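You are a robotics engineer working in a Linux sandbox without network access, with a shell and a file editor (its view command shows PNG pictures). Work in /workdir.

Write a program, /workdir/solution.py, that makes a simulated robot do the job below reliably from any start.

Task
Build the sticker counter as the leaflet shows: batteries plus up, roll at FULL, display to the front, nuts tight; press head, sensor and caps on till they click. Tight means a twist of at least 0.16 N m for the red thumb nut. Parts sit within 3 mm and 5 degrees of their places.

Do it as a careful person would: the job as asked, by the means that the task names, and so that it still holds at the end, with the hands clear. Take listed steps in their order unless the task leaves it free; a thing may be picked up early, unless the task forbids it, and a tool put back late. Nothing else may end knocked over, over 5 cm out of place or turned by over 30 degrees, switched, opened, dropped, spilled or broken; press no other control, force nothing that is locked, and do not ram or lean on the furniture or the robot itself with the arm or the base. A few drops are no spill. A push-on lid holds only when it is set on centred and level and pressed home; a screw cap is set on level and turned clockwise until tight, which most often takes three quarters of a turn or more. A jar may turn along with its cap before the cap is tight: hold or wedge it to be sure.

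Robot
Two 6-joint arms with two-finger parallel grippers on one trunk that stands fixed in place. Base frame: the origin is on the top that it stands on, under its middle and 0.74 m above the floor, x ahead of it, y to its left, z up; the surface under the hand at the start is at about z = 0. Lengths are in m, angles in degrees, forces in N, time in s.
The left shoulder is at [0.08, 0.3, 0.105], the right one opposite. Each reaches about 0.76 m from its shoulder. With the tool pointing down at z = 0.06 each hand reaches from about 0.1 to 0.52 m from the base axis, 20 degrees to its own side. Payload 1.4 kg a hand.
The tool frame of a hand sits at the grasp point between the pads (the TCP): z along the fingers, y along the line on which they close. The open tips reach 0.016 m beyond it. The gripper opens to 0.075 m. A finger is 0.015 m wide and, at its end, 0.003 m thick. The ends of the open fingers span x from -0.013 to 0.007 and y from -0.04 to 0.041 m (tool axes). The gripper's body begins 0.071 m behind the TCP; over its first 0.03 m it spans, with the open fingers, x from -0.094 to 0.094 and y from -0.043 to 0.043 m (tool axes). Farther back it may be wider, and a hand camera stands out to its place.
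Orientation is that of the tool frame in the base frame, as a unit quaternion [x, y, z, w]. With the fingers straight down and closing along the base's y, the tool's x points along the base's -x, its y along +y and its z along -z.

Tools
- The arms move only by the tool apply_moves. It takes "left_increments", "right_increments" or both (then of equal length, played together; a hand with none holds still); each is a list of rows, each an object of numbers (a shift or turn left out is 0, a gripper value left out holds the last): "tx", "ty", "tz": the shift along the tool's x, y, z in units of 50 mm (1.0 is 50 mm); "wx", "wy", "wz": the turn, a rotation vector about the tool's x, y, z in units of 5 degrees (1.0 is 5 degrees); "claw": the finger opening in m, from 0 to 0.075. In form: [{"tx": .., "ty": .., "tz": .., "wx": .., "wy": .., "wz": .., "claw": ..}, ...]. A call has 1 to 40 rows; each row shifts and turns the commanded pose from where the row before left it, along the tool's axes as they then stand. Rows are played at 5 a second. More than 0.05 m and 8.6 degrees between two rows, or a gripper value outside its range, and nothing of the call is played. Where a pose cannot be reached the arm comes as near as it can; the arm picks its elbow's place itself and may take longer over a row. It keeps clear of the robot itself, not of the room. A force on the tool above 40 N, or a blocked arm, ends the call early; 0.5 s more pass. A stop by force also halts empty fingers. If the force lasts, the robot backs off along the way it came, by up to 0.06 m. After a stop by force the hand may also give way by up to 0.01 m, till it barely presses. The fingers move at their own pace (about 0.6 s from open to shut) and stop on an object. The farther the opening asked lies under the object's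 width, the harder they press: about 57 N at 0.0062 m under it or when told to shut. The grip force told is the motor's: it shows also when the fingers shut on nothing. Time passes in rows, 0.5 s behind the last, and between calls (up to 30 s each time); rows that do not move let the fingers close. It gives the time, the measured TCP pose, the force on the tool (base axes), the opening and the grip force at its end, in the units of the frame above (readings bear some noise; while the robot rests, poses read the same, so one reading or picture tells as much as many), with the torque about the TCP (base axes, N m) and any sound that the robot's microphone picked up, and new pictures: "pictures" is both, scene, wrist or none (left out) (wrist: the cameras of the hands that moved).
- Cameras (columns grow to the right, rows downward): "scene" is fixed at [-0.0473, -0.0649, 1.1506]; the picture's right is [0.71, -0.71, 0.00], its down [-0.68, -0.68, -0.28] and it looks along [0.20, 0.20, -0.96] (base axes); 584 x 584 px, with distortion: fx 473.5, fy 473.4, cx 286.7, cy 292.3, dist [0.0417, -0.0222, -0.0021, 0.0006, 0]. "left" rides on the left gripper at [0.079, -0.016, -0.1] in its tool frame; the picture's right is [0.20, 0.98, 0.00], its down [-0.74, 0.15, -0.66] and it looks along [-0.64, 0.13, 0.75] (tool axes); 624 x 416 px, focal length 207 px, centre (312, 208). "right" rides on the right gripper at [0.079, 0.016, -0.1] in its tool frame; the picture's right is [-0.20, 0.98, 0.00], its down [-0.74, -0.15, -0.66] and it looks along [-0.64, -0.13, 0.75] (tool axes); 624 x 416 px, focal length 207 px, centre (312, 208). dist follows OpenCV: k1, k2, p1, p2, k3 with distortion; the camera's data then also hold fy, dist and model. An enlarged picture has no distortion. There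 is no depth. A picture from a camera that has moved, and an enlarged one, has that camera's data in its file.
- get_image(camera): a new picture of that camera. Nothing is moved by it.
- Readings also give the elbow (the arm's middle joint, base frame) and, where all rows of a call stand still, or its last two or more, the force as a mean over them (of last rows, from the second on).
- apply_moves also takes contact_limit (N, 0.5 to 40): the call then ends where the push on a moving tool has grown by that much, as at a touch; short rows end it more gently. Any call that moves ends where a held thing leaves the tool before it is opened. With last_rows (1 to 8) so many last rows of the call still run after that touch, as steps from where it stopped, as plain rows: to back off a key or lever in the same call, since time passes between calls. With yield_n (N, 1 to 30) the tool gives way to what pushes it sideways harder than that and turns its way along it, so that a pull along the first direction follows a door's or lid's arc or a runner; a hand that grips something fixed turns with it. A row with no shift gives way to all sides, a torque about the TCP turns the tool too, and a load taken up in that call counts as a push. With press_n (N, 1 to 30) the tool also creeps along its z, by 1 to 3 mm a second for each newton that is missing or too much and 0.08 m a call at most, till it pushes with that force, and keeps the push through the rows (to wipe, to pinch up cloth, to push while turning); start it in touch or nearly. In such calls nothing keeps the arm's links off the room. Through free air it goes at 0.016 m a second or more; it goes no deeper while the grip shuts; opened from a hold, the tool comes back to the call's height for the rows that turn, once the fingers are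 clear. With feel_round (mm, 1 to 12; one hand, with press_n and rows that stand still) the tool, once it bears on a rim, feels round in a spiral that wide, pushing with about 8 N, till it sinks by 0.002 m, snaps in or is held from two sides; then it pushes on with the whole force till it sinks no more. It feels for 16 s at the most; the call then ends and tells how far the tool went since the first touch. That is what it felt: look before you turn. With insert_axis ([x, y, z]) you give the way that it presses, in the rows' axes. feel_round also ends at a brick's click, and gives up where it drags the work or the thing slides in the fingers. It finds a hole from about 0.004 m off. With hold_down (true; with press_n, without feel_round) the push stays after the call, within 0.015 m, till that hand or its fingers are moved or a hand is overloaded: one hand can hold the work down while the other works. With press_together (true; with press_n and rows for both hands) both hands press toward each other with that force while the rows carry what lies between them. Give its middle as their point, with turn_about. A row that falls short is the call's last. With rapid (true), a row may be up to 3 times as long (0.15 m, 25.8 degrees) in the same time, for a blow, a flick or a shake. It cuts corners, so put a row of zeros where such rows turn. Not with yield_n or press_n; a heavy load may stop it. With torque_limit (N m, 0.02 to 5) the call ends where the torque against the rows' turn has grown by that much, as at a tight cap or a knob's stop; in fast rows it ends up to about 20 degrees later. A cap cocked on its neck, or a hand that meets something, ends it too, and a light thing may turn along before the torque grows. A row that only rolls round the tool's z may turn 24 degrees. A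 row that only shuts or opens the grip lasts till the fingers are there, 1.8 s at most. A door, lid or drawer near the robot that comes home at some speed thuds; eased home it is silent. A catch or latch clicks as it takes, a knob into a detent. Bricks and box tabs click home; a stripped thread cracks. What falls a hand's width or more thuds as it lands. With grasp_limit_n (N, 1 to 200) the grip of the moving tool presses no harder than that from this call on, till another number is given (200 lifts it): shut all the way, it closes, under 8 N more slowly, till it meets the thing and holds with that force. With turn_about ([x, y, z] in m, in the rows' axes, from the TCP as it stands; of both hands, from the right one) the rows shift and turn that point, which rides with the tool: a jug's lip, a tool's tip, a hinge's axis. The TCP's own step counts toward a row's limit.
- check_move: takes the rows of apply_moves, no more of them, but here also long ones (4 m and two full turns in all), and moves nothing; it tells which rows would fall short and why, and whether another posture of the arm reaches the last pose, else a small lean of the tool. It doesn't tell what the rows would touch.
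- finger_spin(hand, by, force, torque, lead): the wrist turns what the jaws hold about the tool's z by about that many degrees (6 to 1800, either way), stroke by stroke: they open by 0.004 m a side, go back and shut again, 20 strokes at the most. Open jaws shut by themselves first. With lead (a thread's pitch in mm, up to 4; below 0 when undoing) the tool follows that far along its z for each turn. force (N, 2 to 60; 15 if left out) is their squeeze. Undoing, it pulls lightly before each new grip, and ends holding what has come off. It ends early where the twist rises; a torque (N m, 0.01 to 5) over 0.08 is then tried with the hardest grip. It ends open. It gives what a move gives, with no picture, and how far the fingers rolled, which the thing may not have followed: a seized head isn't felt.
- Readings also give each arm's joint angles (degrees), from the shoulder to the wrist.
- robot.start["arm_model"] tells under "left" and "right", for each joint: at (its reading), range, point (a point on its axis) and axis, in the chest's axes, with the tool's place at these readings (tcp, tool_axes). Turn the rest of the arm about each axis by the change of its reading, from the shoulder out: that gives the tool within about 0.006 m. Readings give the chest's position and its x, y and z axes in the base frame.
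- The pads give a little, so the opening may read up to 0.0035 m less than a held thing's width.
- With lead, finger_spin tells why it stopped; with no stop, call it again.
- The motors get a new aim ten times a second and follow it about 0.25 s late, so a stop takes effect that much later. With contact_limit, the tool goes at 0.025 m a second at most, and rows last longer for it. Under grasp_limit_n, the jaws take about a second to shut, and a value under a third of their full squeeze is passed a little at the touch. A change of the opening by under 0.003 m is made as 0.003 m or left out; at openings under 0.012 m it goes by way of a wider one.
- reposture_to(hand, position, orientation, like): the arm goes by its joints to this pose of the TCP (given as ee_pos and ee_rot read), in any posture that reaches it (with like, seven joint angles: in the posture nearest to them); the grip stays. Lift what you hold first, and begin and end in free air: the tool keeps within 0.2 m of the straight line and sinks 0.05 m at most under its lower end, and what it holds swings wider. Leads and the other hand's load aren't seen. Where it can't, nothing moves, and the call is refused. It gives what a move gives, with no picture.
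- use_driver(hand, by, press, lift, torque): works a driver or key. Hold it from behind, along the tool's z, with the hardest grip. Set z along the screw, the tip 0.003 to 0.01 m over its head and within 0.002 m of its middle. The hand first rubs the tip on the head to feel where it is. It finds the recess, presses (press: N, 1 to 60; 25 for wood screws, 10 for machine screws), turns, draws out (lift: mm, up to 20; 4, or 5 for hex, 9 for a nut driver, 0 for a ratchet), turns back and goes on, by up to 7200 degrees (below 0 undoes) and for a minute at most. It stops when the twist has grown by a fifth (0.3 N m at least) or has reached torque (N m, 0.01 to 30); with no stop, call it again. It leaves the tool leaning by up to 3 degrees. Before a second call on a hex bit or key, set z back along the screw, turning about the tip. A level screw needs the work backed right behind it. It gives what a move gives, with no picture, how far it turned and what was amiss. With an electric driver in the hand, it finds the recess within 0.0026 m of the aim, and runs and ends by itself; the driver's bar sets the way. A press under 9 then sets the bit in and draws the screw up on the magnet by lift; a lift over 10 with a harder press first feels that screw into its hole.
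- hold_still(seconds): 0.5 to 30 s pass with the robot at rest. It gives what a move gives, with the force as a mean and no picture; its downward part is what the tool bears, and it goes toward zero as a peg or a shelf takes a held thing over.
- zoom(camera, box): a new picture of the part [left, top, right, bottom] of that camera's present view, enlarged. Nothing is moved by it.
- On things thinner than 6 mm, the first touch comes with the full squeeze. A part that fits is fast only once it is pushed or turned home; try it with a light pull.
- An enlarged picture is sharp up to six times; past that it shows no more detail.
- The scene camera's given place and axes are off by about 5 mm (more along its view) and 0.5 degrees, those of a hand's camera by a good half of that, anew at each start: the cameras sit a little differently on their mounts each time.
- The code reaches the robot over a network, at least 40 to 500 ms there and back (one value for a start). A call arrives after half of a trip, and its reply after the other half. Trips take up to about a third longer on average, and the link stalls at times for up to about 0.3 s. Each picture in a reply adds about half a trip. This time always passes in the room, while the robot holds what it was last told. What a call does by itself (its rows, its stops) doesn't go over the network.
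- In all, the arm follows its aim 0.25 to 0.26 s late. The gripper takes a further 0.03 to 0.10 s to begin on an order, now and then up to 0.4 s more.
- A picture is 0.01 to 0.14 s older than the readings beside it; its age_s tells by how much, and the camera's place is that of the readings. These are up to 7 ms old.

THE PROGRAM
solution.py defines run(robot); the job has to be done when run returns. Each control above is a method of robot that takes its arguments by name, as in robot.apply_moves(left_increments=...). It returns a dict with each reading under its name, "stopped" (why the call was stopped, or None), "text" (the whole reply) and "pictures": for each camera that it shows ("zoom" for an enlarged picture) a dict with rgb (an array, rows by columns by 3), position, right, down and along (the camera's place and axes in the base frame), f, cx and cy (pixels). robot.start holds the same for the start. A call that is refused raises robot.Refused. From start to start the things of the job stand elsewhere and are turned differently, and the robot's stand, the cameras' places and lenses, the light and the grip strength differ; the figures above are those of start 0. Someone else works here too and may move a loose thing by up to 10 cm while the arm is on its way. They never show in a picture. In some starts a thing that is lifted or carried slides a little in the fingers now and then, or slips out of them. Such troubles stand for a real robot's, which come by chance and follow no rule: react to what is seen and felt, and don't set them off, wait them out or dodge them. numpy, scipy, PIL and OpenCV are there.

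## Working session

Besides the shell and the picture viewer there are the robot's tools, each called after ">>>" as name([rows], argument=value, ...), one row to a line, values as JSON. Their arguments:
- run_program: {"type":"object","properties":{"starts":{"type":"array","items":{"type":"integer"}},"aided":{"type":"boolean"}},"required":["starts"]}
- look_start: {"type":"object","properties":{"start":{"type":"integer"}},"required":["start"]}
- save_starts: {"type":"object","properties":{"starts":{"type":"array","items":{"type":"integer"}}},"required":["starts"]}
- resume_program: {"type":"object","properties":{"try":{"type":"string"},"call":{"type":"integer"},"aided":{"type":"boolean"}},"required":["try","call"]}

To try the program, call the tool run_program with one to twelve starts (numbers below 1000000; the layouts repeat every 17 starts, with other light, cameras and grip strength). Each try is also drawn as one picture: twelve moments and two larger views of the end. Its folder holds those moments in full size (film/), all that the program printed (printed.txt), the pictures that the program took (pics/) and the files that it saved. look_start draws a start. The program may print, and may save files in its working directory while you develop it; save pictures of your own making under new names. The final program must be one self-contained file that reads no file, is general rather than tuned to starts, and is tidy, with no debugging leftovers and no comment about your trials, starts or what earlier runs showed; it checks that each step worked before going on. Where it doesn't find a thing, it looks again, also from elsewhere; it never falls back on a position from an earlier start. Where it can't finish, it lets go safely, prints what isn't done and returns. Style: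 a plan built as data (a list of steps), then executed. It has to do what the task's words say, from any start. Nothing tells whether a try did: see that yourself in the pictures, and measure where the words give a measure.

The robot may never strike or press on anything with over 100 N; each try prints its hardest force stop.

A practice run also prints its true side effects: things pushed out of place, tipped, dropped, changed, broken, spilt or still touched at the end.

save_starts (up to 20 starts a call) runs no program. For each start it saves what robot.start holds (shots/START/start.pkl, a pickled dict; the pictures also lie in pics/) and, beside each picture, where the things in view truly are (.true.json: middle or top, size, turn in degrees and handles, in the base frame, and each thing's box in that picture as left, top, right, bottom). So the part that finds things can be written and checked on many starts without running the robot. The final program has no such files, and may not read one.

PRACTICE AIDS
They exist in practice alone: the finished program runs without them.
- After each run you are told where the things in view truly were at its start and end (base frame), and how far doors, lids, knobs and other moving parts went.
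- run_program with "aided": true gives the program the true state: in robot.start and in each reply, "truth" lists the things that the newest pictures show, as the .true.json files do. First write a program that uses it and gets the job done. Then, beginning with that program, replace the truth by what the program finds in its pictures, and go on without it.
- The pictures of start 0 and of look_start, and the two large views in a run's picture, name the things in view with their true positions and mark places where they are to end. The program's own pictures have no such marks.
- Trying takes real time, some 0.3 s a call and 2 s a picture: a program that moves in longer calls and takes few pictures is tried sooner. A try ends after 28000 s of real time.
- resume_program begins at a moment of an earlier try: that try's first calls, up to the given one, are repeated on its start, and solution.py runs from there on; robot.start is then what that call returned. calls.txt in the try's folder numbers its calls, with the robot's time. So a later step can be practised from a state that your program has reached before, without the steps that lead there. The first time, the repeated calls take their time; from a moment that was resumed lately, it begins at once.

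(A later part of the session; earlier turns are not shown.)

```bash
cd /workdir; cat src/d_fit.py src/e_calib.py src/f_detect.py
```

```text
# ---------------------------------------------------------------- fitting models to pictures

class View:
    """A picture with its camera pose T and the things (model, pose) that screen it."""

    def __init__(self, picture):
        self.rgb = np.ascontiguousarray(picture["rgb"], np.uint8)
        u, _, vt = np.linalg.svd(np.array([picture["right"], picture["down"], picture["along"]]).T)
        self.T = pose(u @ vt, picture["position"])
        self.f, self.middle = picture["f"], np.array([picture["cx"], picture["cy"]]) - 0.5
        self.size = np.array(self.rgb.shape[1::-1])
        self.screens, self.enlarged = [], False
        self.memo = {}

    def pixels(self, X):
        """Pixels of points in the camera's frame."""
        return self.middle + self.f * X[..., :2] / np.maximum(X[..., 2:], 1e-3)

    def project(self, X):
        return self.pixels(put(inv(self.T), X))

    def inside(self, uv, border=0):
        return ((uv >= border) & (uv <= self.size - 1 - border)).all(-1)

    def on_level(self, uv, z):
        """Where the rays through pixels meet the level z (far off, if they rise)."""
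        rays = np.concatenate([(uv - self.middle) / self.f, np.ones_like(uv[..., :1])], -1) @ self.T[:3, :3].T
        return self.T[:3, 3] + rays * ((z - self.T[2, 3]) / np.minimum(rays[..., 2:], -1e-3))

    def sample(self, uv, image=None):
        uv = uv.astype(np.float32)
        return cv2.remap(self.rgb if image is None else image, uv[..., 0], uv[..., 1],
                         cv2.INTER_LINEAR, borderMode=cv2.BORDER_REPLICATE).astype(np.float32)

    def shows(self, X, others=()):
        """Which points are in the picture and not screened."""
        Xc = put(inv(self.T), X)
        ok = (Xc[:, 2] > 0.02) & self.inside(self.pixels(Xc), 4)
        for model, T in [(m, self.T @ C) for m, C in self.screens] + in_the_way(others, self.T[:3, 3], X[ok]):
            M = inv(T)
            ok[ok] = ~hidden(model, put(M, self.T[:3, 3]), put(M, X[ok]))
        return ok


Outline = namedtuple("Outline", "X uv normal piece")
Fit = namedtuple("Fit", "T info support count")


def outline(model, T, view, spacing=6, others=()):
    """The visible edge points of a model: in its frame, in the picture, and their outward normals."""
    C = inv(view.T) @ T
    eye = inv(C)[:3, 3]
    rows = [(*edge, np.full(len(edge[0]), k)) for k, piece in enumerate(model)
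            for edge in piece.edges(eye, spacing * max(norm(piece.centre - eye), 0.05) / view.f)]
    X, D, N, K = (np.concatenate(column) for column in zip(*rows))
    ok = view.shows(put(T, X), others) & ~hidden(model, eye, X)
    X, D, N, K = X[ok], D[ok], N[ok], K[ok]
    uv = view.pixels(put(C, X))
    normal = unit(view.pixels(put(C, X + 1e-4 * D)) - uv)[:, ::-1] * [-1, 1]
    normal *= np.sign(((view.pixels(put(C, X + 1e-4 * N)) - uv) * normal).sum(1) + 1e-12)[:, None]
    return Outline(X, uv, normal, K)


def edge_candidates(view, model, line, reach):
    """Offsets (px) of the colour steps across each edge point, and their weights."""
    steps = np.arange(-reach - 3, reach + 4.0)
    across = line.uv[:, None] + steps[None, :, None] * line.normal[:, None]
    sideways = (line.normal[:, ::-1] * [-1, 1])[:, None]
    P = sum(view.sample(across + k * sideways) for k in (-1.5, 0, 1.5)) / 3
    slope = norm((P[:, 3:-1] - P[:, 1:-3]) * 0.5 + (P[:, 4:] - P[:, :-4]) * 0.25)
    a, b, c = slope[:, :-2], slope[:, 1:-1], slope[:, 2:]
    offset = steps[3:-3] + np.clip(0.5 * (a - c) / np.minimum(a - 2 * b + c, -1e-6), -0.5, 0.5)
    weight = np.clip((b / (P[:, 3:-3].mean(2) + 30) - 0.05) / 0.25, 0, 1) * (b >= a) * (b > c)
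    inner, outer = P[:, :-6].mean(2), P[:, 6:].mean(2)
    dark = np.array([model[k].dark for k in line.piece])
    weight[dark] *= 3 * ((outer > 1.3 * inner) & (inner < 130))[dark]
    return offset, weight


def fit_edges(model, T, views, prior, reaches=(12, 6, 3, 2), others=(), spacing=6):
    """Refines the pose T of a model; prior is the information on its twist about T."""
    T0, fit = T, Fit(T, 0 * prior, 0.0, 0)
    for reach in reaches:
        seen = []
        for view in views:
            line = outline(model, T, view, spacing, others)
            if len(line.X) > 3:
                width = int(reach * max(1, (view.f / 210) ** 0.7)) + 1
                seen.append((view, line, width, *edge_candidates(view, model, line, width)))
        for k in range(5 if seen else 0):
            info, pull, found = np.zeros((6, 6)), -prior @ untwist(inv(T0) @ T), []
            for view, line, width, offset, weight in seen:
                C = inv(view.T) @ T
                Xc = put(C, line.X)
                sigma = max(0.5 * width * 0.75**k, 0.6)
                miss = offset - ((view.pixels(Xc) - line.uv) * line.normal).sum(1)[:, None]
                share = weight * np.exp(-0.5 * (miss / sigma) ** 2)
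                total = share.sum(1)
                rate = np.c_[line.normal, -(line.normal * Xc[:, :2]).sum(1) / Xc[:, 2]] @ C[:3, :3] * view.f / Xc[:, 2:]
                J = np.c_[np.cross(line.X, rate), rate]
                found.append(total / (total + 0.15))
                W = found[-1] / (2.5 * sigma) ** 2
                info += J.T @ (J * W[:, None])
                pull += J.T @ (W * (share * miss).sum(1) / (total + 1e-9))
            T = T @ twist(np.linalg.solve(info + prior, pull))
            found = np.concatenate(found)
            fit = Fit(T, info, found.mean(), len(found))
    return fit


def best_outline(model, tries, view, blur=3):
    """Of the poses tries, the one at which the outline of a dark model fits best."""
    line = outline(model, tries[len(tries) // 2], view)
    if len(line.X) < 4:
        return tries[len(tries) // 2]
    light = cv2.GaussianBlur(np.log(np.float32(view.rgb).mean(2) + 20), (0, 0), blur)
    slope = np.dstack([cv2.Sobel(light, cv2.CV_32F, 1, 0), cv2.Sobel(light, cv2.CV_32F, 0, 1)]) * blur / 8
    uv = view.pixels(put_each(inv(view.T) @ np.array(tries), line.X))
    return tries[int(np.clip((view.sample(uv, slope) * line.normal).sum(2), -0.25, 0.25).mean(1).argmax())]


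def spread(turn, shift):
    """Information matrix of a twist from its standard deviations (degrees, mm)."""
    return np.diag(np.r_[np.broadcast_to(turn, 3) * DEG, np.broadcast_to(shift, 3) * MM] ** -2.0)


# ---------------------------------------------------------------- where the hands truly are

def adjoint(T):
    R = T[:3, :3]
    return np.block([[R, np.zeros((3, 3))], [np.cross(T[:3, 3], R.T).T, R]])


class Kinematics:
    """Turns the poses that an arm reads into true ones.

    x holds six joint offsets, the sag of three joints, a shift beyond the one that makes the
    tool's place right at the home pose, and a small turn of the tool.
    """

    SIGMA = np.r_[0.7, 0.7, 1.5, 3, 2, 3, 2, 4, 5, 1.5, 1.5, 1.5, 0.25, 0.25, 0.25] * np.repeat([DEG, MM, DEG], [9, 3, 3])

    def __init__(self, side, mount):
        self.side, self.told_mount, self.mount = side, mount, mount
        self.home = inverse(side, pose(tool_rot(0, 0), (0.4, 0.3 * SIDE[side], 0.135)))
        self.set(np.zeros(len(self.SIGMA)))

    def set(self, x):
        self.x, self.turn = x, pose(rot(x[12:]))
        drift = forward(self.side, self.home + self.offsets(self.home)) - forward(self.side, self.home)
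        self.shift = x[9:12] - drift[:3, 3]

    @staticmethod
    def levers(q):
        """How far (m) the hand's weight hangs out from the three pitching joints."""
        upper, fore, hand = (q[..., 1:k].sum(-1) for k in (2, 3, 4))
        wrist = 0.13 * np.sin(hand)
        elbow = wrist + 0.245 * np.sin(fore) - 0.06 * np.cos(fore)
        return np.stack([elbow + 0.264 * np.sin(upper), elbow, wrist], -1)

    def offsets(self, q):
        return self.x[:6] + (self.x[6:9] * (self.levers(q) - self.levers(self.home))) @ np.eye(6)[1:4]

    def frames(self, q):
        return [shifted(F, self.shift) for F in joint_frames(self.side, q + self.offsets(q))]

    def pose_at(self, q):
        return self.frames(q)[-1] @ self.turn

    def true(self, read):
        return self.pose_at(inverse(self.side, read))

    def joints_for(self, true):
        q = inverse(self.side, pose(None, -self.shift) @ true @ inv(self.turn))
        return q - self.offsets(q - self.x[:6])

    def camera(self, view):
        return self.true(view.read) @ self.mount

    def camera_rates(self, view):
        """The camera's twist in the room for each entry of x."""
        def joint_twists(q):
            frames = self.frames(q)
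            return np.array([adjoint(F)[:, :3] @ axis for F, axis in zip(frames, JOINT_AXES)]).T, frames[-1]

        q = inverse(self.side, view.read)
        (joints, tool), (at_home, home) = joint_twists(q), joint_twists(self.home)
        drift = np.eye(6)[:, 3:] @ (adjoint(pose(None, -home[:3, 3])) @ at_home)[3:]
        sag = joints[:, 1:4] * (self.levers(q) - self.levers(self.home))
        return np.c_[joints - drift, sag, np.eye(6)[:, 3:], adjoint(tool)[:, :3]]


Sighting = namedtuple("Sighting", "kinematics view thing seen weight")


def sighting(kinematics, view, thing, fit, shape_error):
    """A fit kept for calibration: the thing's pose in the camera and the weight of its twist."""
    seen = inv(view.T) @ fit.T
    A = adjoint(inv(seen) @ inv(kinematics.mount))
    noise = np.linalg.inv(fit.info + spread(30, 100)) + A @ np.linalg.inv(spread(0.2, 0.6)) @ A.T
    return Sighting(kinematics, view, thing, seen, np.linalg.inv(noise + np.linalg.inv(shape_error)))


def adjust(sightings, rounds=6):
    """Fits the arms' errors and the places of the things (upright on the table) to all sightings."""
    arms = list(dict.fromkeys(s.kinematics for s in sightings))
    things = list(dict.fromkeys(s.thing for s in sightings))
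    n, flat = len(Kinematics.SIGMA), [2, 3, 4]
    prior = np.r_[np.tile(Kinematics.SIGMA, len(arms)), np.tile([1, 0.1, 0.1], len(things))] ** -2.0
    for k in range(rounds):
        info = np.diag(prior)
        pull = -prior * np.r_[np.ravel([a.x for a in arms]), np.zeros(3 * len(things))]
        cameras = {s.view: s.kinematics for s in sightings}
        cameras = {view: (arm.camera(view), arm.camera_rates(view)) for view, arm in cameras.items()}
        misses = []
        for s in sightings:
            camera, rates = cameras[s.view]
            miss = untwist(inv(s.thing.T) @ camera @ s.seen)
            J = np.c_[adjoint(inv(s.thing.T)) @ rates, -np.eye(6)[:, flat]]
            at = np.r_[n * arms.index(s.kinematics) + np.arange(n), n * len(arms) + 3 * things.index(s.thing) + np.arange(3)]
            misses.append(miss @ s.weight @ miss)
            W = s.weight / (1 + misses[-1] / max(12, 3000 / 4**k))
            info[np.ix_(at, at)] += J.T @ W @ J
            pull[at] -= J.T @ W @ miss
        step = np.linalg.solve(info, pull)
        for arm, x in zip(arms, step[:n * len(arms)].reshape(-1, n)):
            arm.set(arm.x + x)
        for thing, (turn, x, y) in zip(things, step[n * len(arms):].reshape(-1, 3)):
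            thing.T = thing.T @ upright(x, y, 0, turn)
    return np.array(misses)


def fit_mount(kinematics, view, width):
    """Finds where the camera sits on its hand from a picture of the open fingers."""
    model, camera = finger_outline(width), view.T
    view.T = kinematics.told_mount
    T = best_outline(model, [pose(None, p) for p in grid(*[np.arange(-9, 10) * MM] * 3)], view)
    A = adjoint(inv(kinematics.told_mount))
    fit = fit_edges(model, T, [view], A.T @ spread(0.2, 8) @ A, (4, 2, 1))
    view.T = camera
    kinematics.mount = inv(fit.T) @ kinematics.told_mount
    return fit.support


def guess_base(views):
    """The rough pose of the dark plate (up to a half turn) from uncalibrated views."""
    cell, corner = 5 * MM, np.array([0.0, -0.6])
    xs, ys = (corner[k] + cell * np.arange(n) for k, n in enumerate((130, 240)))
    X = grid(xs, ys, [0.015])
    dark, count = np.zeros(len(X)), np.full(len(X), 0.5)
    for view in views:
        ok = view.shows(X) & (norm(X - view.T[:3, 3]) < 2 * view.T[2, 3])
        if ok.sum() > 500:
            light = view.sample(view.project(X).reshape(len(xs), len(ys), 2)).mean(2).ravel()
            dark += ok * np.clip(4 * (0.62 - light / np.percentile(light[ok], 80)), -1, 1)
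            count += ok
    dark, best = (dark / count).reshape(len(xs), len(ys)), (-np.inf, None)
    ticks = cell * np.arange(-38, 39)
    for yaw in np.arange(0, 180, 3) * DEG:
        gap = BASE[0].distance(grid(ticks, ticks, [0.0]) @ rot(UP * yaw) * [1, 1, 0] + BASE[0].centre)
        kernel = (gap < 0) / (gap < 0).sum() - ((gap > 0) & (gap < 0.025)) / ((gap > 0) & (gap < 0.025)).sum()
        score = cv2.filter2D(dark, -1, kernel.reshape(len(ticks), -1), borderType=cv2.BORDER_CONSTANT)
        i, j = np.unravel_index(score.argmax(), score.shape)
        best = max(best, (score[i, j], upright(xs[i], ys[j], 0, yaw)), key=lambda b: b[0])
    return best[1]


def search_base(view, T):
    """Fits the base in a view whose camera may point several degrees off."""
    turns = grid(np.arange(-8, 9), np.arange(-8, 9), np.arange(-8, 9, 2)) * DEG
    T = best_outline(BASE[:1], [view.T @ pose(rot(w)) @ inv(view.T) @ T for w in turns], view)
    return fit_edges(BASE, T, [view], spread(4, 20))


# ---------------------------------------------------------------- finding things by colour

# Ranges of log red/green, log blue/green and log green, each less that of the table.
COLOURS = {
    "table": ((-0.025, 0.03), (-0.04, 0.02), (-0.5, 0.3)),
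    "orange": ((0.4, 0.8), (-1.1, -0.3), (-1.0, -0.1)),
    "brown": ((0.13, 0.27), (-0.38, -0.14), (-1.2, -0.1)),
    "red": ((0.5, 1.2), (-0.15, 0.1), (-1.5, -0.5)),
    "gold": ((0.05, 0.4), (-1.3, -0.35), (-1.1, 0.5)),
    "yellow": ((0.05, 0.22), (-2.2, -0.45), (-1.1, 0.3)),
    "green": ((-0.9, -0.2), (-0.45, -0.12), (-1.3, -0.3)),
    "blue": ((-0.7, -0.25), (0.3, 0.8), (-1.3, -0.2)),
    "clear": ((-0.13, -0.06), (0.07, 0.14), (-0.45, 0.05)),
    "cream": ((-0.03, 0.02), (-0.16, -0.075), (-0.15, 0.4)),
    "paper": ((-0.03, 0.07), (-0.35, -0.075), (-0.9, 0.4)),
    "print": ((-0.9, -0.12), (-0.3, 0.2), (-0.9, -0.1)),
    "white": ((-0.15, -0.015), (0.045, 0.2), (0.12, 0.7)),
    "shade": ((-0.06, 0.02), (-0.05, 0.09), (-0.6, 0.3)),
    "grey": ((-0.08, -0.02), (0.085, 0.16), (-0.45, 0.25)),
    "side": ((-0.07, 0.02), (-0.03, 0.15), (-0.85, 0.22)),
    "display": ((-0.14, -0.03), (-0.35, -0.08), (-1.0, 0.0)),
    "black": ((-0.1, 0.06), (-0.05, 0.2), (-2.5, -0.8)),
    "hole": ((-3, 3), (-3, 3), (-4, -0.85)),
    "bore": ((-0.15, 0.1), (-0.1, 0.15), (-4, -0.1)),
}
SHARES = {"print": 0.3, "hole": 0.7, "bore": 0.6, "white": 0.85, "gold": 0.85, "display": 0.55}
# What stuffs look like on a fallen part: where they face up, and elsewhere.
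FALLEN = {"white": ("white", "shade"), "shade": ("white", "shade"), "grey": ("grey", "side"), "side": ("grey", "side"),
          "cream": ("paper", "paper")}
KEY_COLOURS = {"battery": ("green", 17), "sensor": ("yellow", 27), "head": ("grey", 62), "bush": ("gold", 8),
               "platter": ("orange", 2), "roll": ("cream", 34), "core": ("brown", 25), "flange": ("blue", 10),
               "nut": ("red", 8), "roller": ("white", 36), "cap": ("black", 7)}
CELL = 2.5 * MM
MAP_X, MAP_Y = np.arange(-0.06, 0.8, CELL), np.arange(-0.9, 0.9, CELL)
MAP = grid(MAP_X, MAP_Y, [0.0]).reshape(len(MAP_X), len(MAP_Y), 3)


def table_colour(view, things, white=None):
    """The log colour of the table in a view; white is what it mostly is for this camera."""
    uv = grid(np.arange(8.0, view.size[0], 12), np.arange(8.0, view.size[1], 12))
    X, log = view.on_level(uv, 0), np.log(view.sample(uv[None])[0] + 4)
    ok = (norm(X - view.T[:3, 3]) < 0.45) & view.shows(X, things)
    if white is None:
        return np.median(log[ok], 0)
    ok &= (np.ptp(log - white, axis=1) < 0.06) & (abs(log - white)[:, 1] < 0.6)
    return white + (np.percentile((log - white)[ok, 1], 55) if ok.sum() > 30 else 0)


def in_range(log, stuff, softness=1.0):
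    """How much (0 to 1) log colours look like the stuff."""
    tones = np.stack([log[..., 0] - log[..., 1], log[..., 2] - log[..., 1], log[..., 1]], -1)
    low, high = np.array(COLOURS[stuff], np.float32).T
    nearest = tones.clip(low, high)
    excess = (tones - nearest) / (softness * (0.2 * abs(nearest) + np.float32([0.012, 0.012, 0.05])).clip(None, 0.15))
    return np.exp(-(excess**2).sum(-1))


def likeness(view, stuff, uv=None):
    """How much each pixel (or those at uv) looks like the stuff, in the light that the table shows near it."""
    if "log" not in view.memo:
        log = np.log(cv2.GaussianBlur(np.float32(view.rgb), (0, 0), 0.6) + 4) - np.float32(view.white)
        coarse, light = cv2.resize(log, None, fx=0.125, fy=0.125, interpolation=cv2.INTER_AREA), 0
        for softness in (1.5, 1.0):
            table = in_range(coarse - light, "table", softness)[..., None]
            sums = cv2.GaussianBlur(np.dstack([coarse * table, table]), (0, 0), 0.018 * view.f)
            light = sums[..., :3] / (sums[..., 3:] + 0.05)
        view.memo["log"] = np.int16(4000 * (log - cv2.resize(light, tuple(view.size))))
    return in_range((np.float32(view.memo["log"]) if uv is None else view.sample(uv, view.memo["log"])) / 4000, stuff)


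def slopes(view, uv=None):
    """The gradients of the three log colours in each pixel, or at uv."""
    if "slopes" not in view.memo:
        blur = max(1, view.f / 400)
        log = cv2.GaussianBlur(np.log(np.float32(view.rgb) + 20), (0, 0), blur) * blur / 8
        both = np.stack([cv2.Sobel(log, -1, 1, 0), cv2.Sobel(log, -1, 0, 1)], -1).reshape(*log.shape[:2], 6)
        view.memo["slopes"] = np.uint8((128.5 + 400 * both).clip(0, 255))
    return ((np.float32(view.memo["slopes"]) if uv is None else view.sample(uv, view.memo["slopes"])) - 128) / 400


def hand_free(view):
    """A picture that is 1 where no screen is in the way."""
    if "free" not in view.memo:
        uv = grid(np.arange(0.0, view.size[0], 4), np.arange(0.0, view.size[1], 4)) + 1.5
        free = view.shows(put(view.T, np.c_[(uv - view.middle) / view.f, np.ones(len(uv))] * 0.3))
        view.memo["free"] = cv2.erode(np.float32(free.reshape(-1, (view.size[1] + 3) // 4).T), np.ones((3, 3)))
    return cv2.resize(view.memo["free"], tuple(view.size), interpolation=cv2.INTER_NEAREST)


def ground(view, seeds):
    """A picture that is 1 on the table: smooth, of its colour, and of one piece with that at the points seeds."""
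    table, edge = likeness(view, "table"), (slopes(view) ** 2).sum(2) > 3 * 0.018**2
    n, labels = cv2.connectedComponents(cv2.erode(np.uint8((table > 0.4) & ~edge), None), connectivity=4)
    uv = view.project(seeds[view.shows(seeds)]).astype(int)
    keep = (np.bincount(labels[uv[:, 1], uv[:, 0]], minlength=n) > 20) & (np.arange(n) > 0)
    return cv2.dilate(np.uint8(keep[labels]), np.ones((7, 7))) * table


def level_maps(view, image, z):
    """A picture laid on the level z of the map, and the weight of its view there."""
    C = inv(view.T)[:3] @ [[0, CELL, MAP_X[0]], [CELL, 0, MAP_Y[0]], [0, 0, z], [0, 0, 1]]
    H = np.array([[view.f, 0, view.middle[0]], [0, view.f, view.middle[1]], [0, 0, 1]]) @ C
    like, free = (cv2.warpPerspective(image, H, (len(MAP_Y), len(MAP_X)), flags=cv2.WARP_INVERSE_MAP | cv2.INTER_LINEAR)
                  for image in (image, hand_free(view)))
    ahead = C[2, 0] * np.arange(len(MAP_Y)) + C[2, 1] * np.arange(len(MAP_X))[:, None] + C[2, 2] > 0.02
    steep = 1 + ((MAP_X[:, None] - view.T[0, 3]) ** 2 + (MAP_Y - view.T[1, 3]) ** 2) / 0.25**2
    return like, (free * ahead / steep**2).astype(np.float32)


def consensus(views, stuff, z):
    maps = [level_maps(view, likeness(view, stuff), z) for view in views]
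    return sum(like * weight for like, weight in maps) / (sum(weight for _, weight in maps) + 0.01)


def disc(radius):
    n = 2 * int(radius / CELL) + 1
    return cv2.getStructuringElement(cv2.MORPH_ELLIPSE, (n, n))


def grown(mask, radius):
    return cv2.dilate(np.uint8(mask), disc(radius)) > 0


def opened(mask, radius):
    """What of a map a disc fits into."""
    return cv2.morphologyEx(np.uint8(mask), cv2.MORPH_OPEN, disc(radius)) > 0


def cell_of(X):
    index = np.round((np.asarray(X)[..., :2] - [MAP_X[0], MAP_Y[0]]) / CELL).astype(int)
    return index[..., 0].clip(0, len(MAP_X) - 1), index[..., 1].clip(0, len(MAP_Y) - 1)


def fixtures(bare):
    """A map of what is broad and long: walls, the leaflet, racks and the like."""
    _, labels, boxes, _ = cv2.connectedComponentsWithStats(np.uint8(opened(~bare, 0.016)))
    return (labels > 0) & (boxes[:, 2:4].max(1) * CELL > 0.15)[labels]


Match = namedtuple("Match", "score edges shown")


def match(kind, T, shifts, view, others=()):
    """How well (0 to 1) a view shows a part at T moved by each shift: in all, and by its edges alone; and how much of it shows."""
    model, eye = KINDS[kind].model, put(inv(T), view.T[:3, 3])
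    patches = [patch for piece in model for patch in piece.skin(eye, max(1.8, KINDS[kind].radius / 6) * MM)]
    stuffs, X = np.concatenate([[stuff] * len(X) for stuff, X in patches]), np.concatenate([X for _, X in patches])
    if T[2, 2] < 0.5:
        top = (X @ T[2, :3] > (X @ T[2, :3]).max() - 1.5 * MM) & (T[2, 2] > -0.5)
        stuffs = np.array([FALLEN.get(stuff, (stuff, stuff))[1 - lit] for stuff, lit in zip(stuffs, top)])
    facing = ~hidden(model, eye, X)
    shown = facing & view.shows(put(T, X), others)
    line = outline(model, T, view, 4, others)
    rim = view.on_level(line.uv + line.normal * max(2.5, 3 * MM * view.f / norm(eye)), put(T, line.X)[:, 2:])
    rim = rim[~hidden(model, eye, put(inv(T), rim)) & view.shows(rim, others)]
    scores = [np.ones(len(shifts)) * shown.any()]
    for stuff in np.unique(stuffs[shown]):
        uv = view.project(put(T, X[shown & (stuffs == stuff)]) + shifts[:, None])
        if uv.shape[1] > 2:
            scores.append(np.minimum(likeness(view, stuff, uv).mean(1) / SHARES.get(stuff, 0.95), 1))
    if len(rim) > 2:
        scores.append(np.minimum((1 - likeness(view, KEY_COLOURS[kind][0], view.project(rim + shifts[:, None])).mean(1)) / 0.95, 1))
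    edges = np.ones(len(shifts))
    if len(line.X) > 2:
        slope = slopes(view, view.project(put(T, line.X) + shifts[:, None])).reshape(len(shifts), -1, 3, 2)
        edges = 0.25 + 0.75 * np.tanh(norm((slope * line.normal[:, None]).sum(-1)) / 0.06).mean(1)
    return Match((np.prod(scores, 0) * edges) ** 0.5, edges, shown.sum() / max(facing.sum(), 1))


Seen = namedtuple("Seen", "score weight fit view")


def square(span, step):
    ticks = np.linspace(-span, span, 2 * int(span / step) + 1)
    return grid(ticks, ticks, [0.0])


def fit_part(kind, T, view, prior, reaches, others=(), spacing=4):
    """Refines the pose T of a part in one view.  A round part keeps its spin, though a close view has to meet a nut's flutes."""
    def fit(start, prior):
        return fit_edges(KINDS[kind].model, start, [view], prior, reaches, others, spacing)

    if kind != "nut" or not view.enlarged:
        return fit(T, prior + spread([99, 99, 99 if kind in BOXES else 0.01], 99))
    prior = prior - 0.99 * np.outer(prior[2], prior[2]) / prior[2, 2]
    best = max((fit(T @ upright(0, 0, 0, spin * DEG), prior) for spin in (0, 10, -10)), key=lambda fit: fit.support)
    return best._replace(T=best.T @ upright(0, 0, 0, -heading(inv(T) @ best.T)))


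def observe(kind, T, view, span, others=()):
    """Looks in one view for a part that rests within span of T."""
    shifts, close = square(span, max(1.2 * MM, span / 12)), view.enlarged
    found = match(kind, T, shifts, view, others)
    starts = [shifts[(merit - 0.02 * norm(shifts) / span).argmax()] for merit in found[:1 + close]]
    starts, middle = np.unique(starts, axis=0), middle_of(kind, T)
    if close:
        starts = [by + depth * unit(view.T[:3, 3] - middle) for depth in (0, 6 * MM, -4 * MM) for by in starts]
    turns = np.array([0, -8, 8, -16, 16] if close and (kind in BOXES or abs(T[2, 2]) < 0.5) else [0]) * DEG
    A = adjoint(pose(T[:3, :3]) @ pose(None, -UP * half_size(kind)[2]))
    tilt = 6 if propped(kind, T) else 0.5
    prior = A.T @ spread([tilt, tilt, 6], [3, 3, 3 if close else 1.5]) @ A
    fit = Fit(T, prior, -1, 0)
    for turn in turns:
        if fit.support < 0.6:
            fit = max([fit] + [fit_part(kind, pose(rot(UP * turn), middle + by) @ shifted(T, -middle), view, prior,
                                        (4, 2, 1) if close else (1, 1), others, 3) for by in starts], key=lambda fit: fit.support)
    colour = max(found.score.max(), match(kind, fit.T, np.zeros((1, 3)), view, others).score[0])
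    pixels = view.f * MM / norm(T[:3, 3] - view.T[:3, 3])
    return Seen(colour * min(1, fit.support / 0.65), found.shown * min(pixels, 3) ** 2, fit, view)


def best_pose(kind, tries, views, span, others=()):
    """Of the poses tries and their shifts, the one at which the colours of a part fit the views best, and how well (0 to 1)."""
    shifts = square(span, max(2.5 * MM, KINDS[kind].radius / 8 * MM, span / 8))

    def fit(T):
        found = [match(kind, T, shifts, view, others) for view in views]
        score = sum(f.score * f.shown for f in found)
        return score.max(), score.max() / (sum(f.shown for f in found) + 0.01), shifted(T, shifts[score.argmax()])

    fits = {k: fit(tries[k]) for k in range(0, len(tries), 3)}
    for k in sorted(fits, key=lambda k: -fits[k][0])[:2 * (len(tries) > 1)]:
        fits.update({k + by: fit(tries[(k + by) % len(tries)]) for by in (-1, 1)})
    return max(fits.values(), key=lambda f: f[0])[1:]


Guess = namedtuple("Guess", "score support T")


def appraise(kind, ways, views, others, span=0.008):
    """How well (0 to 1) the best views show a part that rests in one of some ways, in all and by its edges, and its pose."""
    best, middle = Guess(0.0, 0.0, ways[0][0]), middle_of(kind, ways[0][0])
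    views = sorted((v for v in views if v.shows(middle[None], others)[0]), key=lambda v: norm(middle - v.T[:3, 3]) / v.f)[:5]
    if not views:
        return best
    starts = [(1, ways[0][0])]
    if sum(map(len, ways)) > 1:
        starts = sorted((best_pose(kind, tries, views[:3], max(span, 0.016), others) for tries in ways), key=lambda s: -s[0])
        span = 0.008
    for colour, T in starts:
        if colour < max(0.2, 0.6 * starts[0][0]):
            break
        seen = [observe(kind, T, view, max(span, 0.3 * KINDS[kind].radius * MM), others) for view in views]
        weights = np.array([s.weight * s.score for s in seen]) + 1e-9
        middle = weights**2 @ [middle_of(kind, s.fit.T) for s in seen] / (weights**2).sum()
        fit, place = seen[weights.argmax()].fit, np.r_[middle[:2], round(underside(kind, T), 3)]
        guess = Guess(weights.sum() / (sum(s.weight for s in seen) + 0.03) * (0.9 if propped(kind, T) else 1), fit.support,
                      resting(kind, fit.T[:3, :3], place) if propped(kind, T) else settled(kind, fit.T, place))
        best = max(best, guess, key=lambda guess: guess.score)
    return best


def blots(votes, kind, chance, count):
    """The likeliest places at which a map of votes has a blot of the size of a part."""
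    radius, places = KINDS[kind].radius * MM, []
    votes = chance * (cv2.GaussianBlur(votes, (0, 0), 0.6 * min(radius, 0.03) / CELL) - cv2.GaussianBlur(votes, (0, 0), 2 * radius / CELL))
    while len(places) < count and votes.max() > 0.01:
        i, j = np.unravel_index(votes.argmax(), votes.shape)
        places.append(MAP[i, j])
        cv2.circle(votes, (int(j), int(i)), int((1.5 * radius + 0.008) / CELL), 0, -1)
    return places


def proposals(kind, views, unexplained, chance, level, tipped):
    """Places on a level at which the views agree on the key colour of a kind, or something unknown stands."""
    stuff, z = KEY_COLOURS[kind]
    votes = consensus(views, stuff, level + (1.4 * half_size(kind)[1] if tipped else z * MM))
    coloured = blots(votes, kind, chance, 2 if level or tipped else 16)
    unknown = blots(np.float32(unexplained), kind, chance, 0 if level else 2 if tipped else 10)
    return [place + level * UP for place in coloured[:7] + unknown + coloured[7:]]


def end_evidence(kind, T, view, others):
    """Above 0 if a close view shows the ends of a part as the pose T has them, below 0 if the other way round."""
    seen = [observe(kind, way, view, 4 * MM, others) for way in (T, overturned(kind, T))]
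    if kind in HOLLOW:
        T, half = seen[0].fit.T, half_size(kind)
        sight = unit(put(inv(T), view.T[:3, 3]) - half[2] * UP)[2]
        ring = np.clip(circle(16) * (1 + (kind in BOXES)), -1, 1) * half
        inner, outer = (np.median(view.sample(view.project(put(T, share * ring + 2 * half[2] * UP * (sight > 0)))[None])) + 4
                        for share in HOLLOW[kind])
        note('   hollow %.0f %.0f sight %.1f' % (inner, outer, sight))
        return sight * np.clip(2 * (inner / outer - 0.75), -0.5, 0.5) * (abs(sight) > 0.3)
    this, other = (s.score / min(1, s.fit.support / 0.65 + 1e-6) * max(s.fit.support - 0.33, 0.01) * s.fit.count for s in seen)
    note('   ends %.1f %.1f' % (this, other))
    return (this - other) / (this + other + 1)
```

```bash
cd /workdir; cat src/g_arm.py src/h_world.py
```

```text
# ---------------------------------------------------------------- the arms

ROW_NAMES = ("wx", "wy", "wz", "tx", "ty", "tz")
ROW_UNITS = np.repeat([5 * DEG, 50 * MM], 3)
STIFFNESS = 2300.0  # N/m, of the arm against a push from below
PLAY = 18 * MM      # how much wider than a part the fingers come to it
RELEASE = 10 * MM   # and how much wider they leave it, or come to one that is hemmed in


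class Setback(Exception):
    """A step did not go as meant."""


class Awkward(Setback):
    """An arm can't do it the way that was planned; nothing has been disturbed."""


class DeadEnd(Setback):
    """A part is not found, or no way to take it."""


class PartMoved(Setback):
    """A part is not seen where it stood."""


class BaseMoved(Setback):
    """The base is not seen where it stood."""


def line(start, end, step):
    """Poses from start to end that lie at most step (and 7 degrees) apart."""
    turn, shift = untwist(inv(start) @ end)[:3], end[:3, 3] - start[:3, 3]
    n = int(max(norm(shift) / step, norm(turn) / (7 * DEG))) + 1
    return [shifted(start @ pose(rot(turn * k / n)), shift * k / n) for k in range(1, n + 1)]


class Arm:
    """An arm with its gripper and camera.  It reads and aims in its own measure; all else is true."""

    def __init__(self, robot, side):
        self.robot, self.side, self.load, self.sounds = robot, side, None, ""
        self.take(robot.start)
        self.aim = self.read
        self.shut, self.way_in = False, self.read[:3, 3]
        self.lens, self.white = View(robot.start["pictures"][side]), None
        self.kinematics = Kinematics(side, inv(self.read) @ self.lens.T)

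    def call(self, control, **arguments):
        try:
            reply = getattr(self.robot, control)(**arguments)
        except self.robot.Refused as refusal:
            raise Setback(f"the robot refused: {refusal}") from None
        self.sounds += reply.get("heard") or ""
        if reply.get('heard'): note('    heard', reply['heard'])
        return reply

    def take(self, reply):
        side = self.side
        self.read = pose(Rotation.from_quat(reply[f"{side}_ee_rot"]).as_matrix(), reply[f"{side}_ee_pos"])
        self.width, self.force = reply[f"{side}_width"], np.array(reply[f"{side}_ft_force"])
        self.twist = reply[f"{side}_moment"][2]
        self.stopped, self.short = reply.get("stopped") or "", "out of reach" in reply.get("text", "")

    def holds(self):
        return self.load is not None and abs(self.width - self.load.width) < 4 * MM and "left the tool" not in self.stopped

    @property
    def T(self):
        return self.kinematics.true(self.read)

    def aim_for(self, T):
        return forward(self.side, self.kinematics.joints_for(T))

    def play(self, aims, claw=None, rest=0, **options):
        """Moves through the aims and then rests for some rows; tells whether it got through."""
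        steps = [untwist(inv(a) @ b) for a, b in zip([self.aim, *aims], aims)] + [np.zeros(6)] * rest
        if not np.isfinite(steps).all():
            raise Setback("a pose is out of reach")
        rows = [dict(zip(ROW_NAMES, (step / ROW_UNITS).tolist())) for step in steps]
        if claw is not None:
            rows[0]["claw"], self.shut = float(np.clip(claw, 0, 0.075)), claw <= 0
        for k in range(0, len(rows), 40):
            self.take(self.call("apply_moves", **{f"{self.side}_increments": rows[k:k + 40]}, **options))
            if self.stopped:
                break
        start, self.aim = self.aim, [self.aim, *aims][-1]
        if "row's line" in self.stopped:
            way = unit((self.aim - start)[:3, 3])
            self.aim = shifted(self.aim, way * (way @ (self.read - self.aim)[:3, 3]))
        elif self.stopped or "press_n" in options:
            self.aim = shifted(self.read, -UP * self.force[2] / STIFFNESS)
            note('   ', self.side, {k: v for k, v in options.items() if k != 'insert_axis'}, self.stopped, 'F', self.force)
        if self.load is not None and not self.holds():
            raise Setback(f"the {self.load.kind} slipped out of the fingers")
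        return not self.stopped

    def follow(self, joints, step, **options):
        """Moves freely through a close run of joint angles."""
        aims, poses = [self.aim], forward(self.side, joints)
        for T, after in itertools.zip_longest(poses, poses[1:]):
            if after is None or len(line(aims[-1], after, step)) > 1:
                aims += line(aims[-1], T, step)
        done = self.play(aims[1:], **options)
        self.recentre()
        return done

    def recentre(self):
        """In free air the hand rests near its aim; that keeps track of the aim."""
        lag = untwist(inv(self.aim) @ self.read)
        self.aim = self.aim @ twist(lag * (1 if norm(lag[3:]) > 4 * MM else 0.3))

    def move(self, goal, step=0.012, **options):
        """Moves along a straight line."""
        done = self.play([self.aim_for(T) for T in line(self.kinematics.true(self.aim), goal, step)], **options)
        if done:
            self.recentre()
        return done

    def shift(self, by, step=0.012, **options):
        """Moves on from the present aim."""
        start = self.kinematics.true(self.aim)
        return self.play([self.aim_for(T) for T in line(start, shifted(start, by), step)], **options)

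    def settle(self, place, within, tries=6):
        """Nudges the hand against the joints' friction till it stands at place."""
        gain, last = 0.8, np.zeros(3)
        for _ in range(tries):
            miss = (place - self.T[:3, 3]) * [1, 1, 0.4]
            if norm(miss) < within:
                break
            gain *= 0.5 if miss @ last < -0.5 * last @ last else 1
            self.shift(gain * miss)
            last = miss
        note('   settled', _, (place - self.T[:3, 3]) / MM, 'bias', (self.aim - self.read)[:3, 3] / MM)

    def press(self, force, rows=8, **options):
        """Pushes straight down."""
        down = self.aim_for(shifted(self.T, -0.01 * UP))[:3, 3] - self.read[:3, 3]
        self.play([], rest=rows, press_n=force, insert_axis=(unit(down) @ self.aim[:3, :3]).tolist(), **options)

    def rub(self, place, radius):
        """Circles round a place, bearing lightly on what the hand stands on, and ends with no push to the side."""
        centre = shifted(self.kinematics.true(self.aim), (place - self.T[:3, 3]) * [1, 1, 0] - 1.5 * MM * UP)
        self.play([self.aim_for(shifted(centre, radius * way)) for way in circle(10)[np.arange(11) % 10]])
        self.shift((self.read - self.aim)[:3, 3] * [1, 1, 0])

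    def wring(self, aims, twist):
        """Turns clockwise aim by aim, and never back, till the twist that it reads at rest is so great."""
        for aim in aims:
            self.play([aim])
            if self.twist > twist:
                return True
        return False

    def ease(self):
        """Takes the push off what the hand stands on."""
        for _ in range(3):
            if self.force[2] > 3:
                self.shift(UP * (self.force[2] - 1) / STIFFNESS)

    def grip(self, width, **options):
        self.play([], claw=width, rest=3, **options)

    def back_out(self):
        """Goes straight up to the height at which the hand came in, letting go of all but its load."""
        if not self.holds():
            width, self.load = max(self.width, self.load.width if self.load else 0), None
            if self.shut:
                self.grip(width + RELEASE)
        way = self.way_in - self.T[:3, 3]
        if norm(way[:2]) < 0.04 and way[2] > 3 * MM:
            self.shift(way[2] * UP, 0.005, contact_limit=15)
            self.recentre()

    def picture(self, around=None):
        """A view of the hand's camera: the whole one, or one enlarged around some points."""
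        if around is None:
            reply = self.call("get_image", camera=self.side)
        else:
            uv, whole = self.lens.pixels(put(inv(self.T @ self.kinematics.mount), around)), self.lens.size
            size = whole * np.clip((np.ptp(uv, axis=0) / whole).max(), 1 / 6, 0.95)
            corner = np.clip((uv.min(0) + uv.max(0) - size) / 2, 0, whole - size)
            reply = self.call("zoom", camera=self.side, box=np.r_[corner, corner + size].astype(int).tolist())
        view = View(next(iter(reply["pictures"].values())))
        view.arm, view.read, view.T = self, self.read, self.T @ self.kinematics.mount
        view.screens, view.enlarged = [(hand_screen(self.width), inv(self.kinematics.mount))], around is not None
        return view

# ---------------------------------------------------------------- what is known of the table

LEVELS = np.arange(0, 0.42, 0.01)
FAR = 0.04  # distances beyond this are all the same
OWN_GROUND = (MAP[..., 0] < 0.14) & (abs(MAP[..., 1]) < 0.42)


class Thing:
    """The base or a part.  While held it has a grip (its pose in the tool), once fitted a seat (on the base)."""

    def __init__(self, kind, T, score=1.0):
        self.kind, self.T, self.score = kind, T, score
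        self.grip = self.stance = self.width = self.seat = None
        self.clicked = False
        self.model = BASE if kind == "base" else KINDS[kind].model
        self.radius, self.height = (0.16, 0.1) if kind == "base" else (KINDS[kind].radius * MM, KINDS[kind].height * MM)

    def box(self, margin):
        """The corners of a box around it."""
        r = self.radius + margin
        return put(self.T, grid([-r, r], [-r, r], [0, self.height]))

    def points(self):
        """Points all over it, in its own frame."""
        ticks = np.linspace(-self.radius, self.radius, 3 + 2 * int(self.radius / 0.008))
        X = grid(ticks, ticks, np.linspace(0, self.height, 4))
        return X[distance_to(self.model, X) < 2 * MM]


def distance_to(model, X):
    return np.min([piece.distance(X) for piece in model if piece.planes is not None], 0)


class World:
    """The base and the parts, and maps of the table.

    bare: where it bears nothing but things of the kit; clutter: where small things of other kinds stand;
    roof: how high anything but the kit can reach;
    seen and empty: how well it was seen lately, and where nothing at all stood on it then.
    """

    def __init__(self):
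        self.base, self.parts = None, []
        self.awkward = []  # poses of the tool in which a grasp failed
        self.bare, self.clutter = np.zeros((2, *MAP.shape[:2]), bool)
        self.roof = np.full(self.bare.shape, LEVELS[-1], np.float32)
        self.broad = self.top = self.room = self.seen = self.empty = None
        self.start_afresh()

    def start_afresh(self):
        self.seen, self.empty = np.zeros(self.bare.shape, np.float32), np.zeros(self.bare.shape, bool)

    def things(self, but=()):
        return [t for t in [self.base, *self.parts] if t is not None and t.grip is None and t not in but]

    def screens(self, but=()):
        return [(t.model, t.T) for t in self.things(but)]

    def loose(self, kind=None):
        return [t for t in self.parts if t.seat is None and t.grip is None and kind in (None, t.kind)]

    def assembly(self):
        """The model of the base with all that is fitted to it."""
        return BASE + [Shifted(piece, part.seat[:3, 3]) for part in self.parts if part.seat is not None for piece in part.model]

    def move_base(self, T):
        self.base.T = upright(*T[:2, 3], 0, heading(T))
        for part in self.parts:
            if part.seat is not None:
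                part.T = self.base.T @ part.seat

    def footprints(self, margin, z=0.003):
        """A map of where the known things are at the height z."""
        X, taken = MAP + z * UP, np.zeros(self.bare.shape, bool)
        for thing in self.things():
            near = cv2.circle(np.uint8(0 * taken), np.ravel(cell_of(thing.T[:3, 3]))[::-1].tolist(),
                              int((thing.radius + thing.height + margin) / CELL), 1, -1) > 0
            taken[near] |= distance_to(thing.model, put(inv(thing.T), X[near])) < margin
        return taken

    def admits(self, kind, T):
        """Whether a part can rest at T: on something, in nothing, and not where a fitted one of its kind is seen."""
        middle, level = middle_of(kind, T), underside(kind, T)
        under = np.r_[middle[:2], level - 0.002] + circle(8) * 0.005
        borne = level < 0.01 or (np.min([distance_to(model, put(inv(P), under)) for model, P in self.screens()], 0) < 0.003).all()
        room = min(distance_to(model, put(inv(P), middle)) for model, P in [(STAND, np.eye(4)), *self.screens()])
        twin = any(part.kind == kind and part.seat is not None and norm(middle_of(kind, part.T) - middle) < part.radius + 0.02
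                   for part in self.parts)
        return borne and room > 0.002 and not twin and not self.clutter[cell_of(middle)]

    def in_sight(self, eye):
        """Points of the table that are surely not hidden from an eye by anything but the kit."""
        X = square(0.25, 0.006) + eye * [1, 1, 0]
        sure = reach_to(X) < 0.39
        if self.top is not None:
            rays = X[:, None] + (eye - X)[:, None] * np.linspace(0, 0.6, 10)[:, None]
            sure |= (self.top[cell_of(rays)] <= rays[..., 2]).all(1) & opened(self.bare, 0.02)[cell_of(X)]
        return X[sure]

    def learn(self, views):
        """Notes where the views show bare table; the air that they see it through is empty."""
        for view in views:
            like, weight = level_maps(view, ground(view, self.in_sight(view.T[:3, 3])), 0)
            through = (cv2.blur(like, (3, 3)) > 0.6) & (weight > 0.03)
            self.bare, self.empty, self.seen = self.bare | through, self.empty | through, np.maximum(self.seen, weight)
            through = cv2.erode(np.uint8(through), disc(CELL))
            foot = (view.T[1::-1, 3] - [MAP_Y[0], MAP_X[0]]) / CELL
            for z in LEVELS[LEVELS < 0.6 * view.T[2, 3]]:
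                k = 1 - z / view.T[2, 3]
                free = cv2.warpAffine(through, np.c_[k * np.eye(2), (1 - k) * foot], self.bare.shape[::-1]) > 0
                self.roof[free] = np.minimum(self.roof[free], z)

    def chart(self):
        """Works out how far each point is from what is not of the kit.  Broad things may rise steeply away from the robot."""
        free = self.bare | self.footprints(0.012) | OWN_GROUND
        self.broad = fixtures(free)
        odd = opened(~(free | self.footprints(0.03)), 0.005)
        depth = np.ones(odd.shape) * self.broad
        for i in range(1, len(MAP_X)):
            depth[i] = self.broad[i] * (depth[i - 1] + CELL)
        self.top = np.minimum(self.roof, np.where(self.broad, 0.025 + 1.9 * depth, 0.065 * odd))
        sideways = [cv2.distanceTransform(np.uint8(self.top[::2, ::2] <= z), cv2.DIST_L2, 5).clip(0, 99) * 2 * CELL - CELL
                    for z in LEVELS]
        self.room = np.array([np.min([np.hypot(sideways[j].clip(0, FAR), max(LEVELS[k] - LEVELS[j] - 0.005, 0))
                                      for j in range(max(k - 4, 0), k + 1)], 0) for k in range(len(LEVELS))], np.float32)

    def confirm(self):
        """Takes the ground under and behind the known things as bare."""
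        self.bare |= self.footprints(0.012) | (self.footprints(0.03) & ~self.broad)

    def unexplained(self):
        """A map of where something stood lately that is neither a known thing nor a fixture."""
        stand = OWN_GROUND & ((MAP[..., 0] < 0.06) | (distance_to(STAND, MAP) < 0.015) | (reach_to(MAP) < 0.075))
        known = self.empty | self.broad | grown(self.clutter, 0.005) | stand | self.footprints(0.012)
        return opened(~known & (self.seen > 0.05), 0.003)

    def clearance(self, X, but=(), more=()):
        """How far the points X are from the room, the robot's stand, the things and more (model, pose) pairs."""
        shape, X = X.shape[:-1], X.reshape(-1, 3)
        x, y, z = X.T.copy()
        if self.room is None:
            gap = np.minimum(z - 0.1, FAR)
        else:
            index = [z / LEVELS[1], (x - MAP_X[0]) / (2 * CELL), (y - MAP_Y[0]) / (2 * CELL)]
            gap = map_coordinates(self.room, index, order=1, mode="nearest").astype(float)
        for model, T in [(STAND, np.eye(4)), *self.screens(but), *more]:
            reach = reach_of(model) + FAR
            near = np.flatnonzero((abs(x - T[0, 3]) < reach) & (abs(y - T[1, 3]) < reach) & (z < T[2, 3] + reach))
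            if len(near):
                gap[near] = np.minimum(gap[near], distance_to(model, put(inv(T), X[near])))
        return gap.reshape(shape)
```

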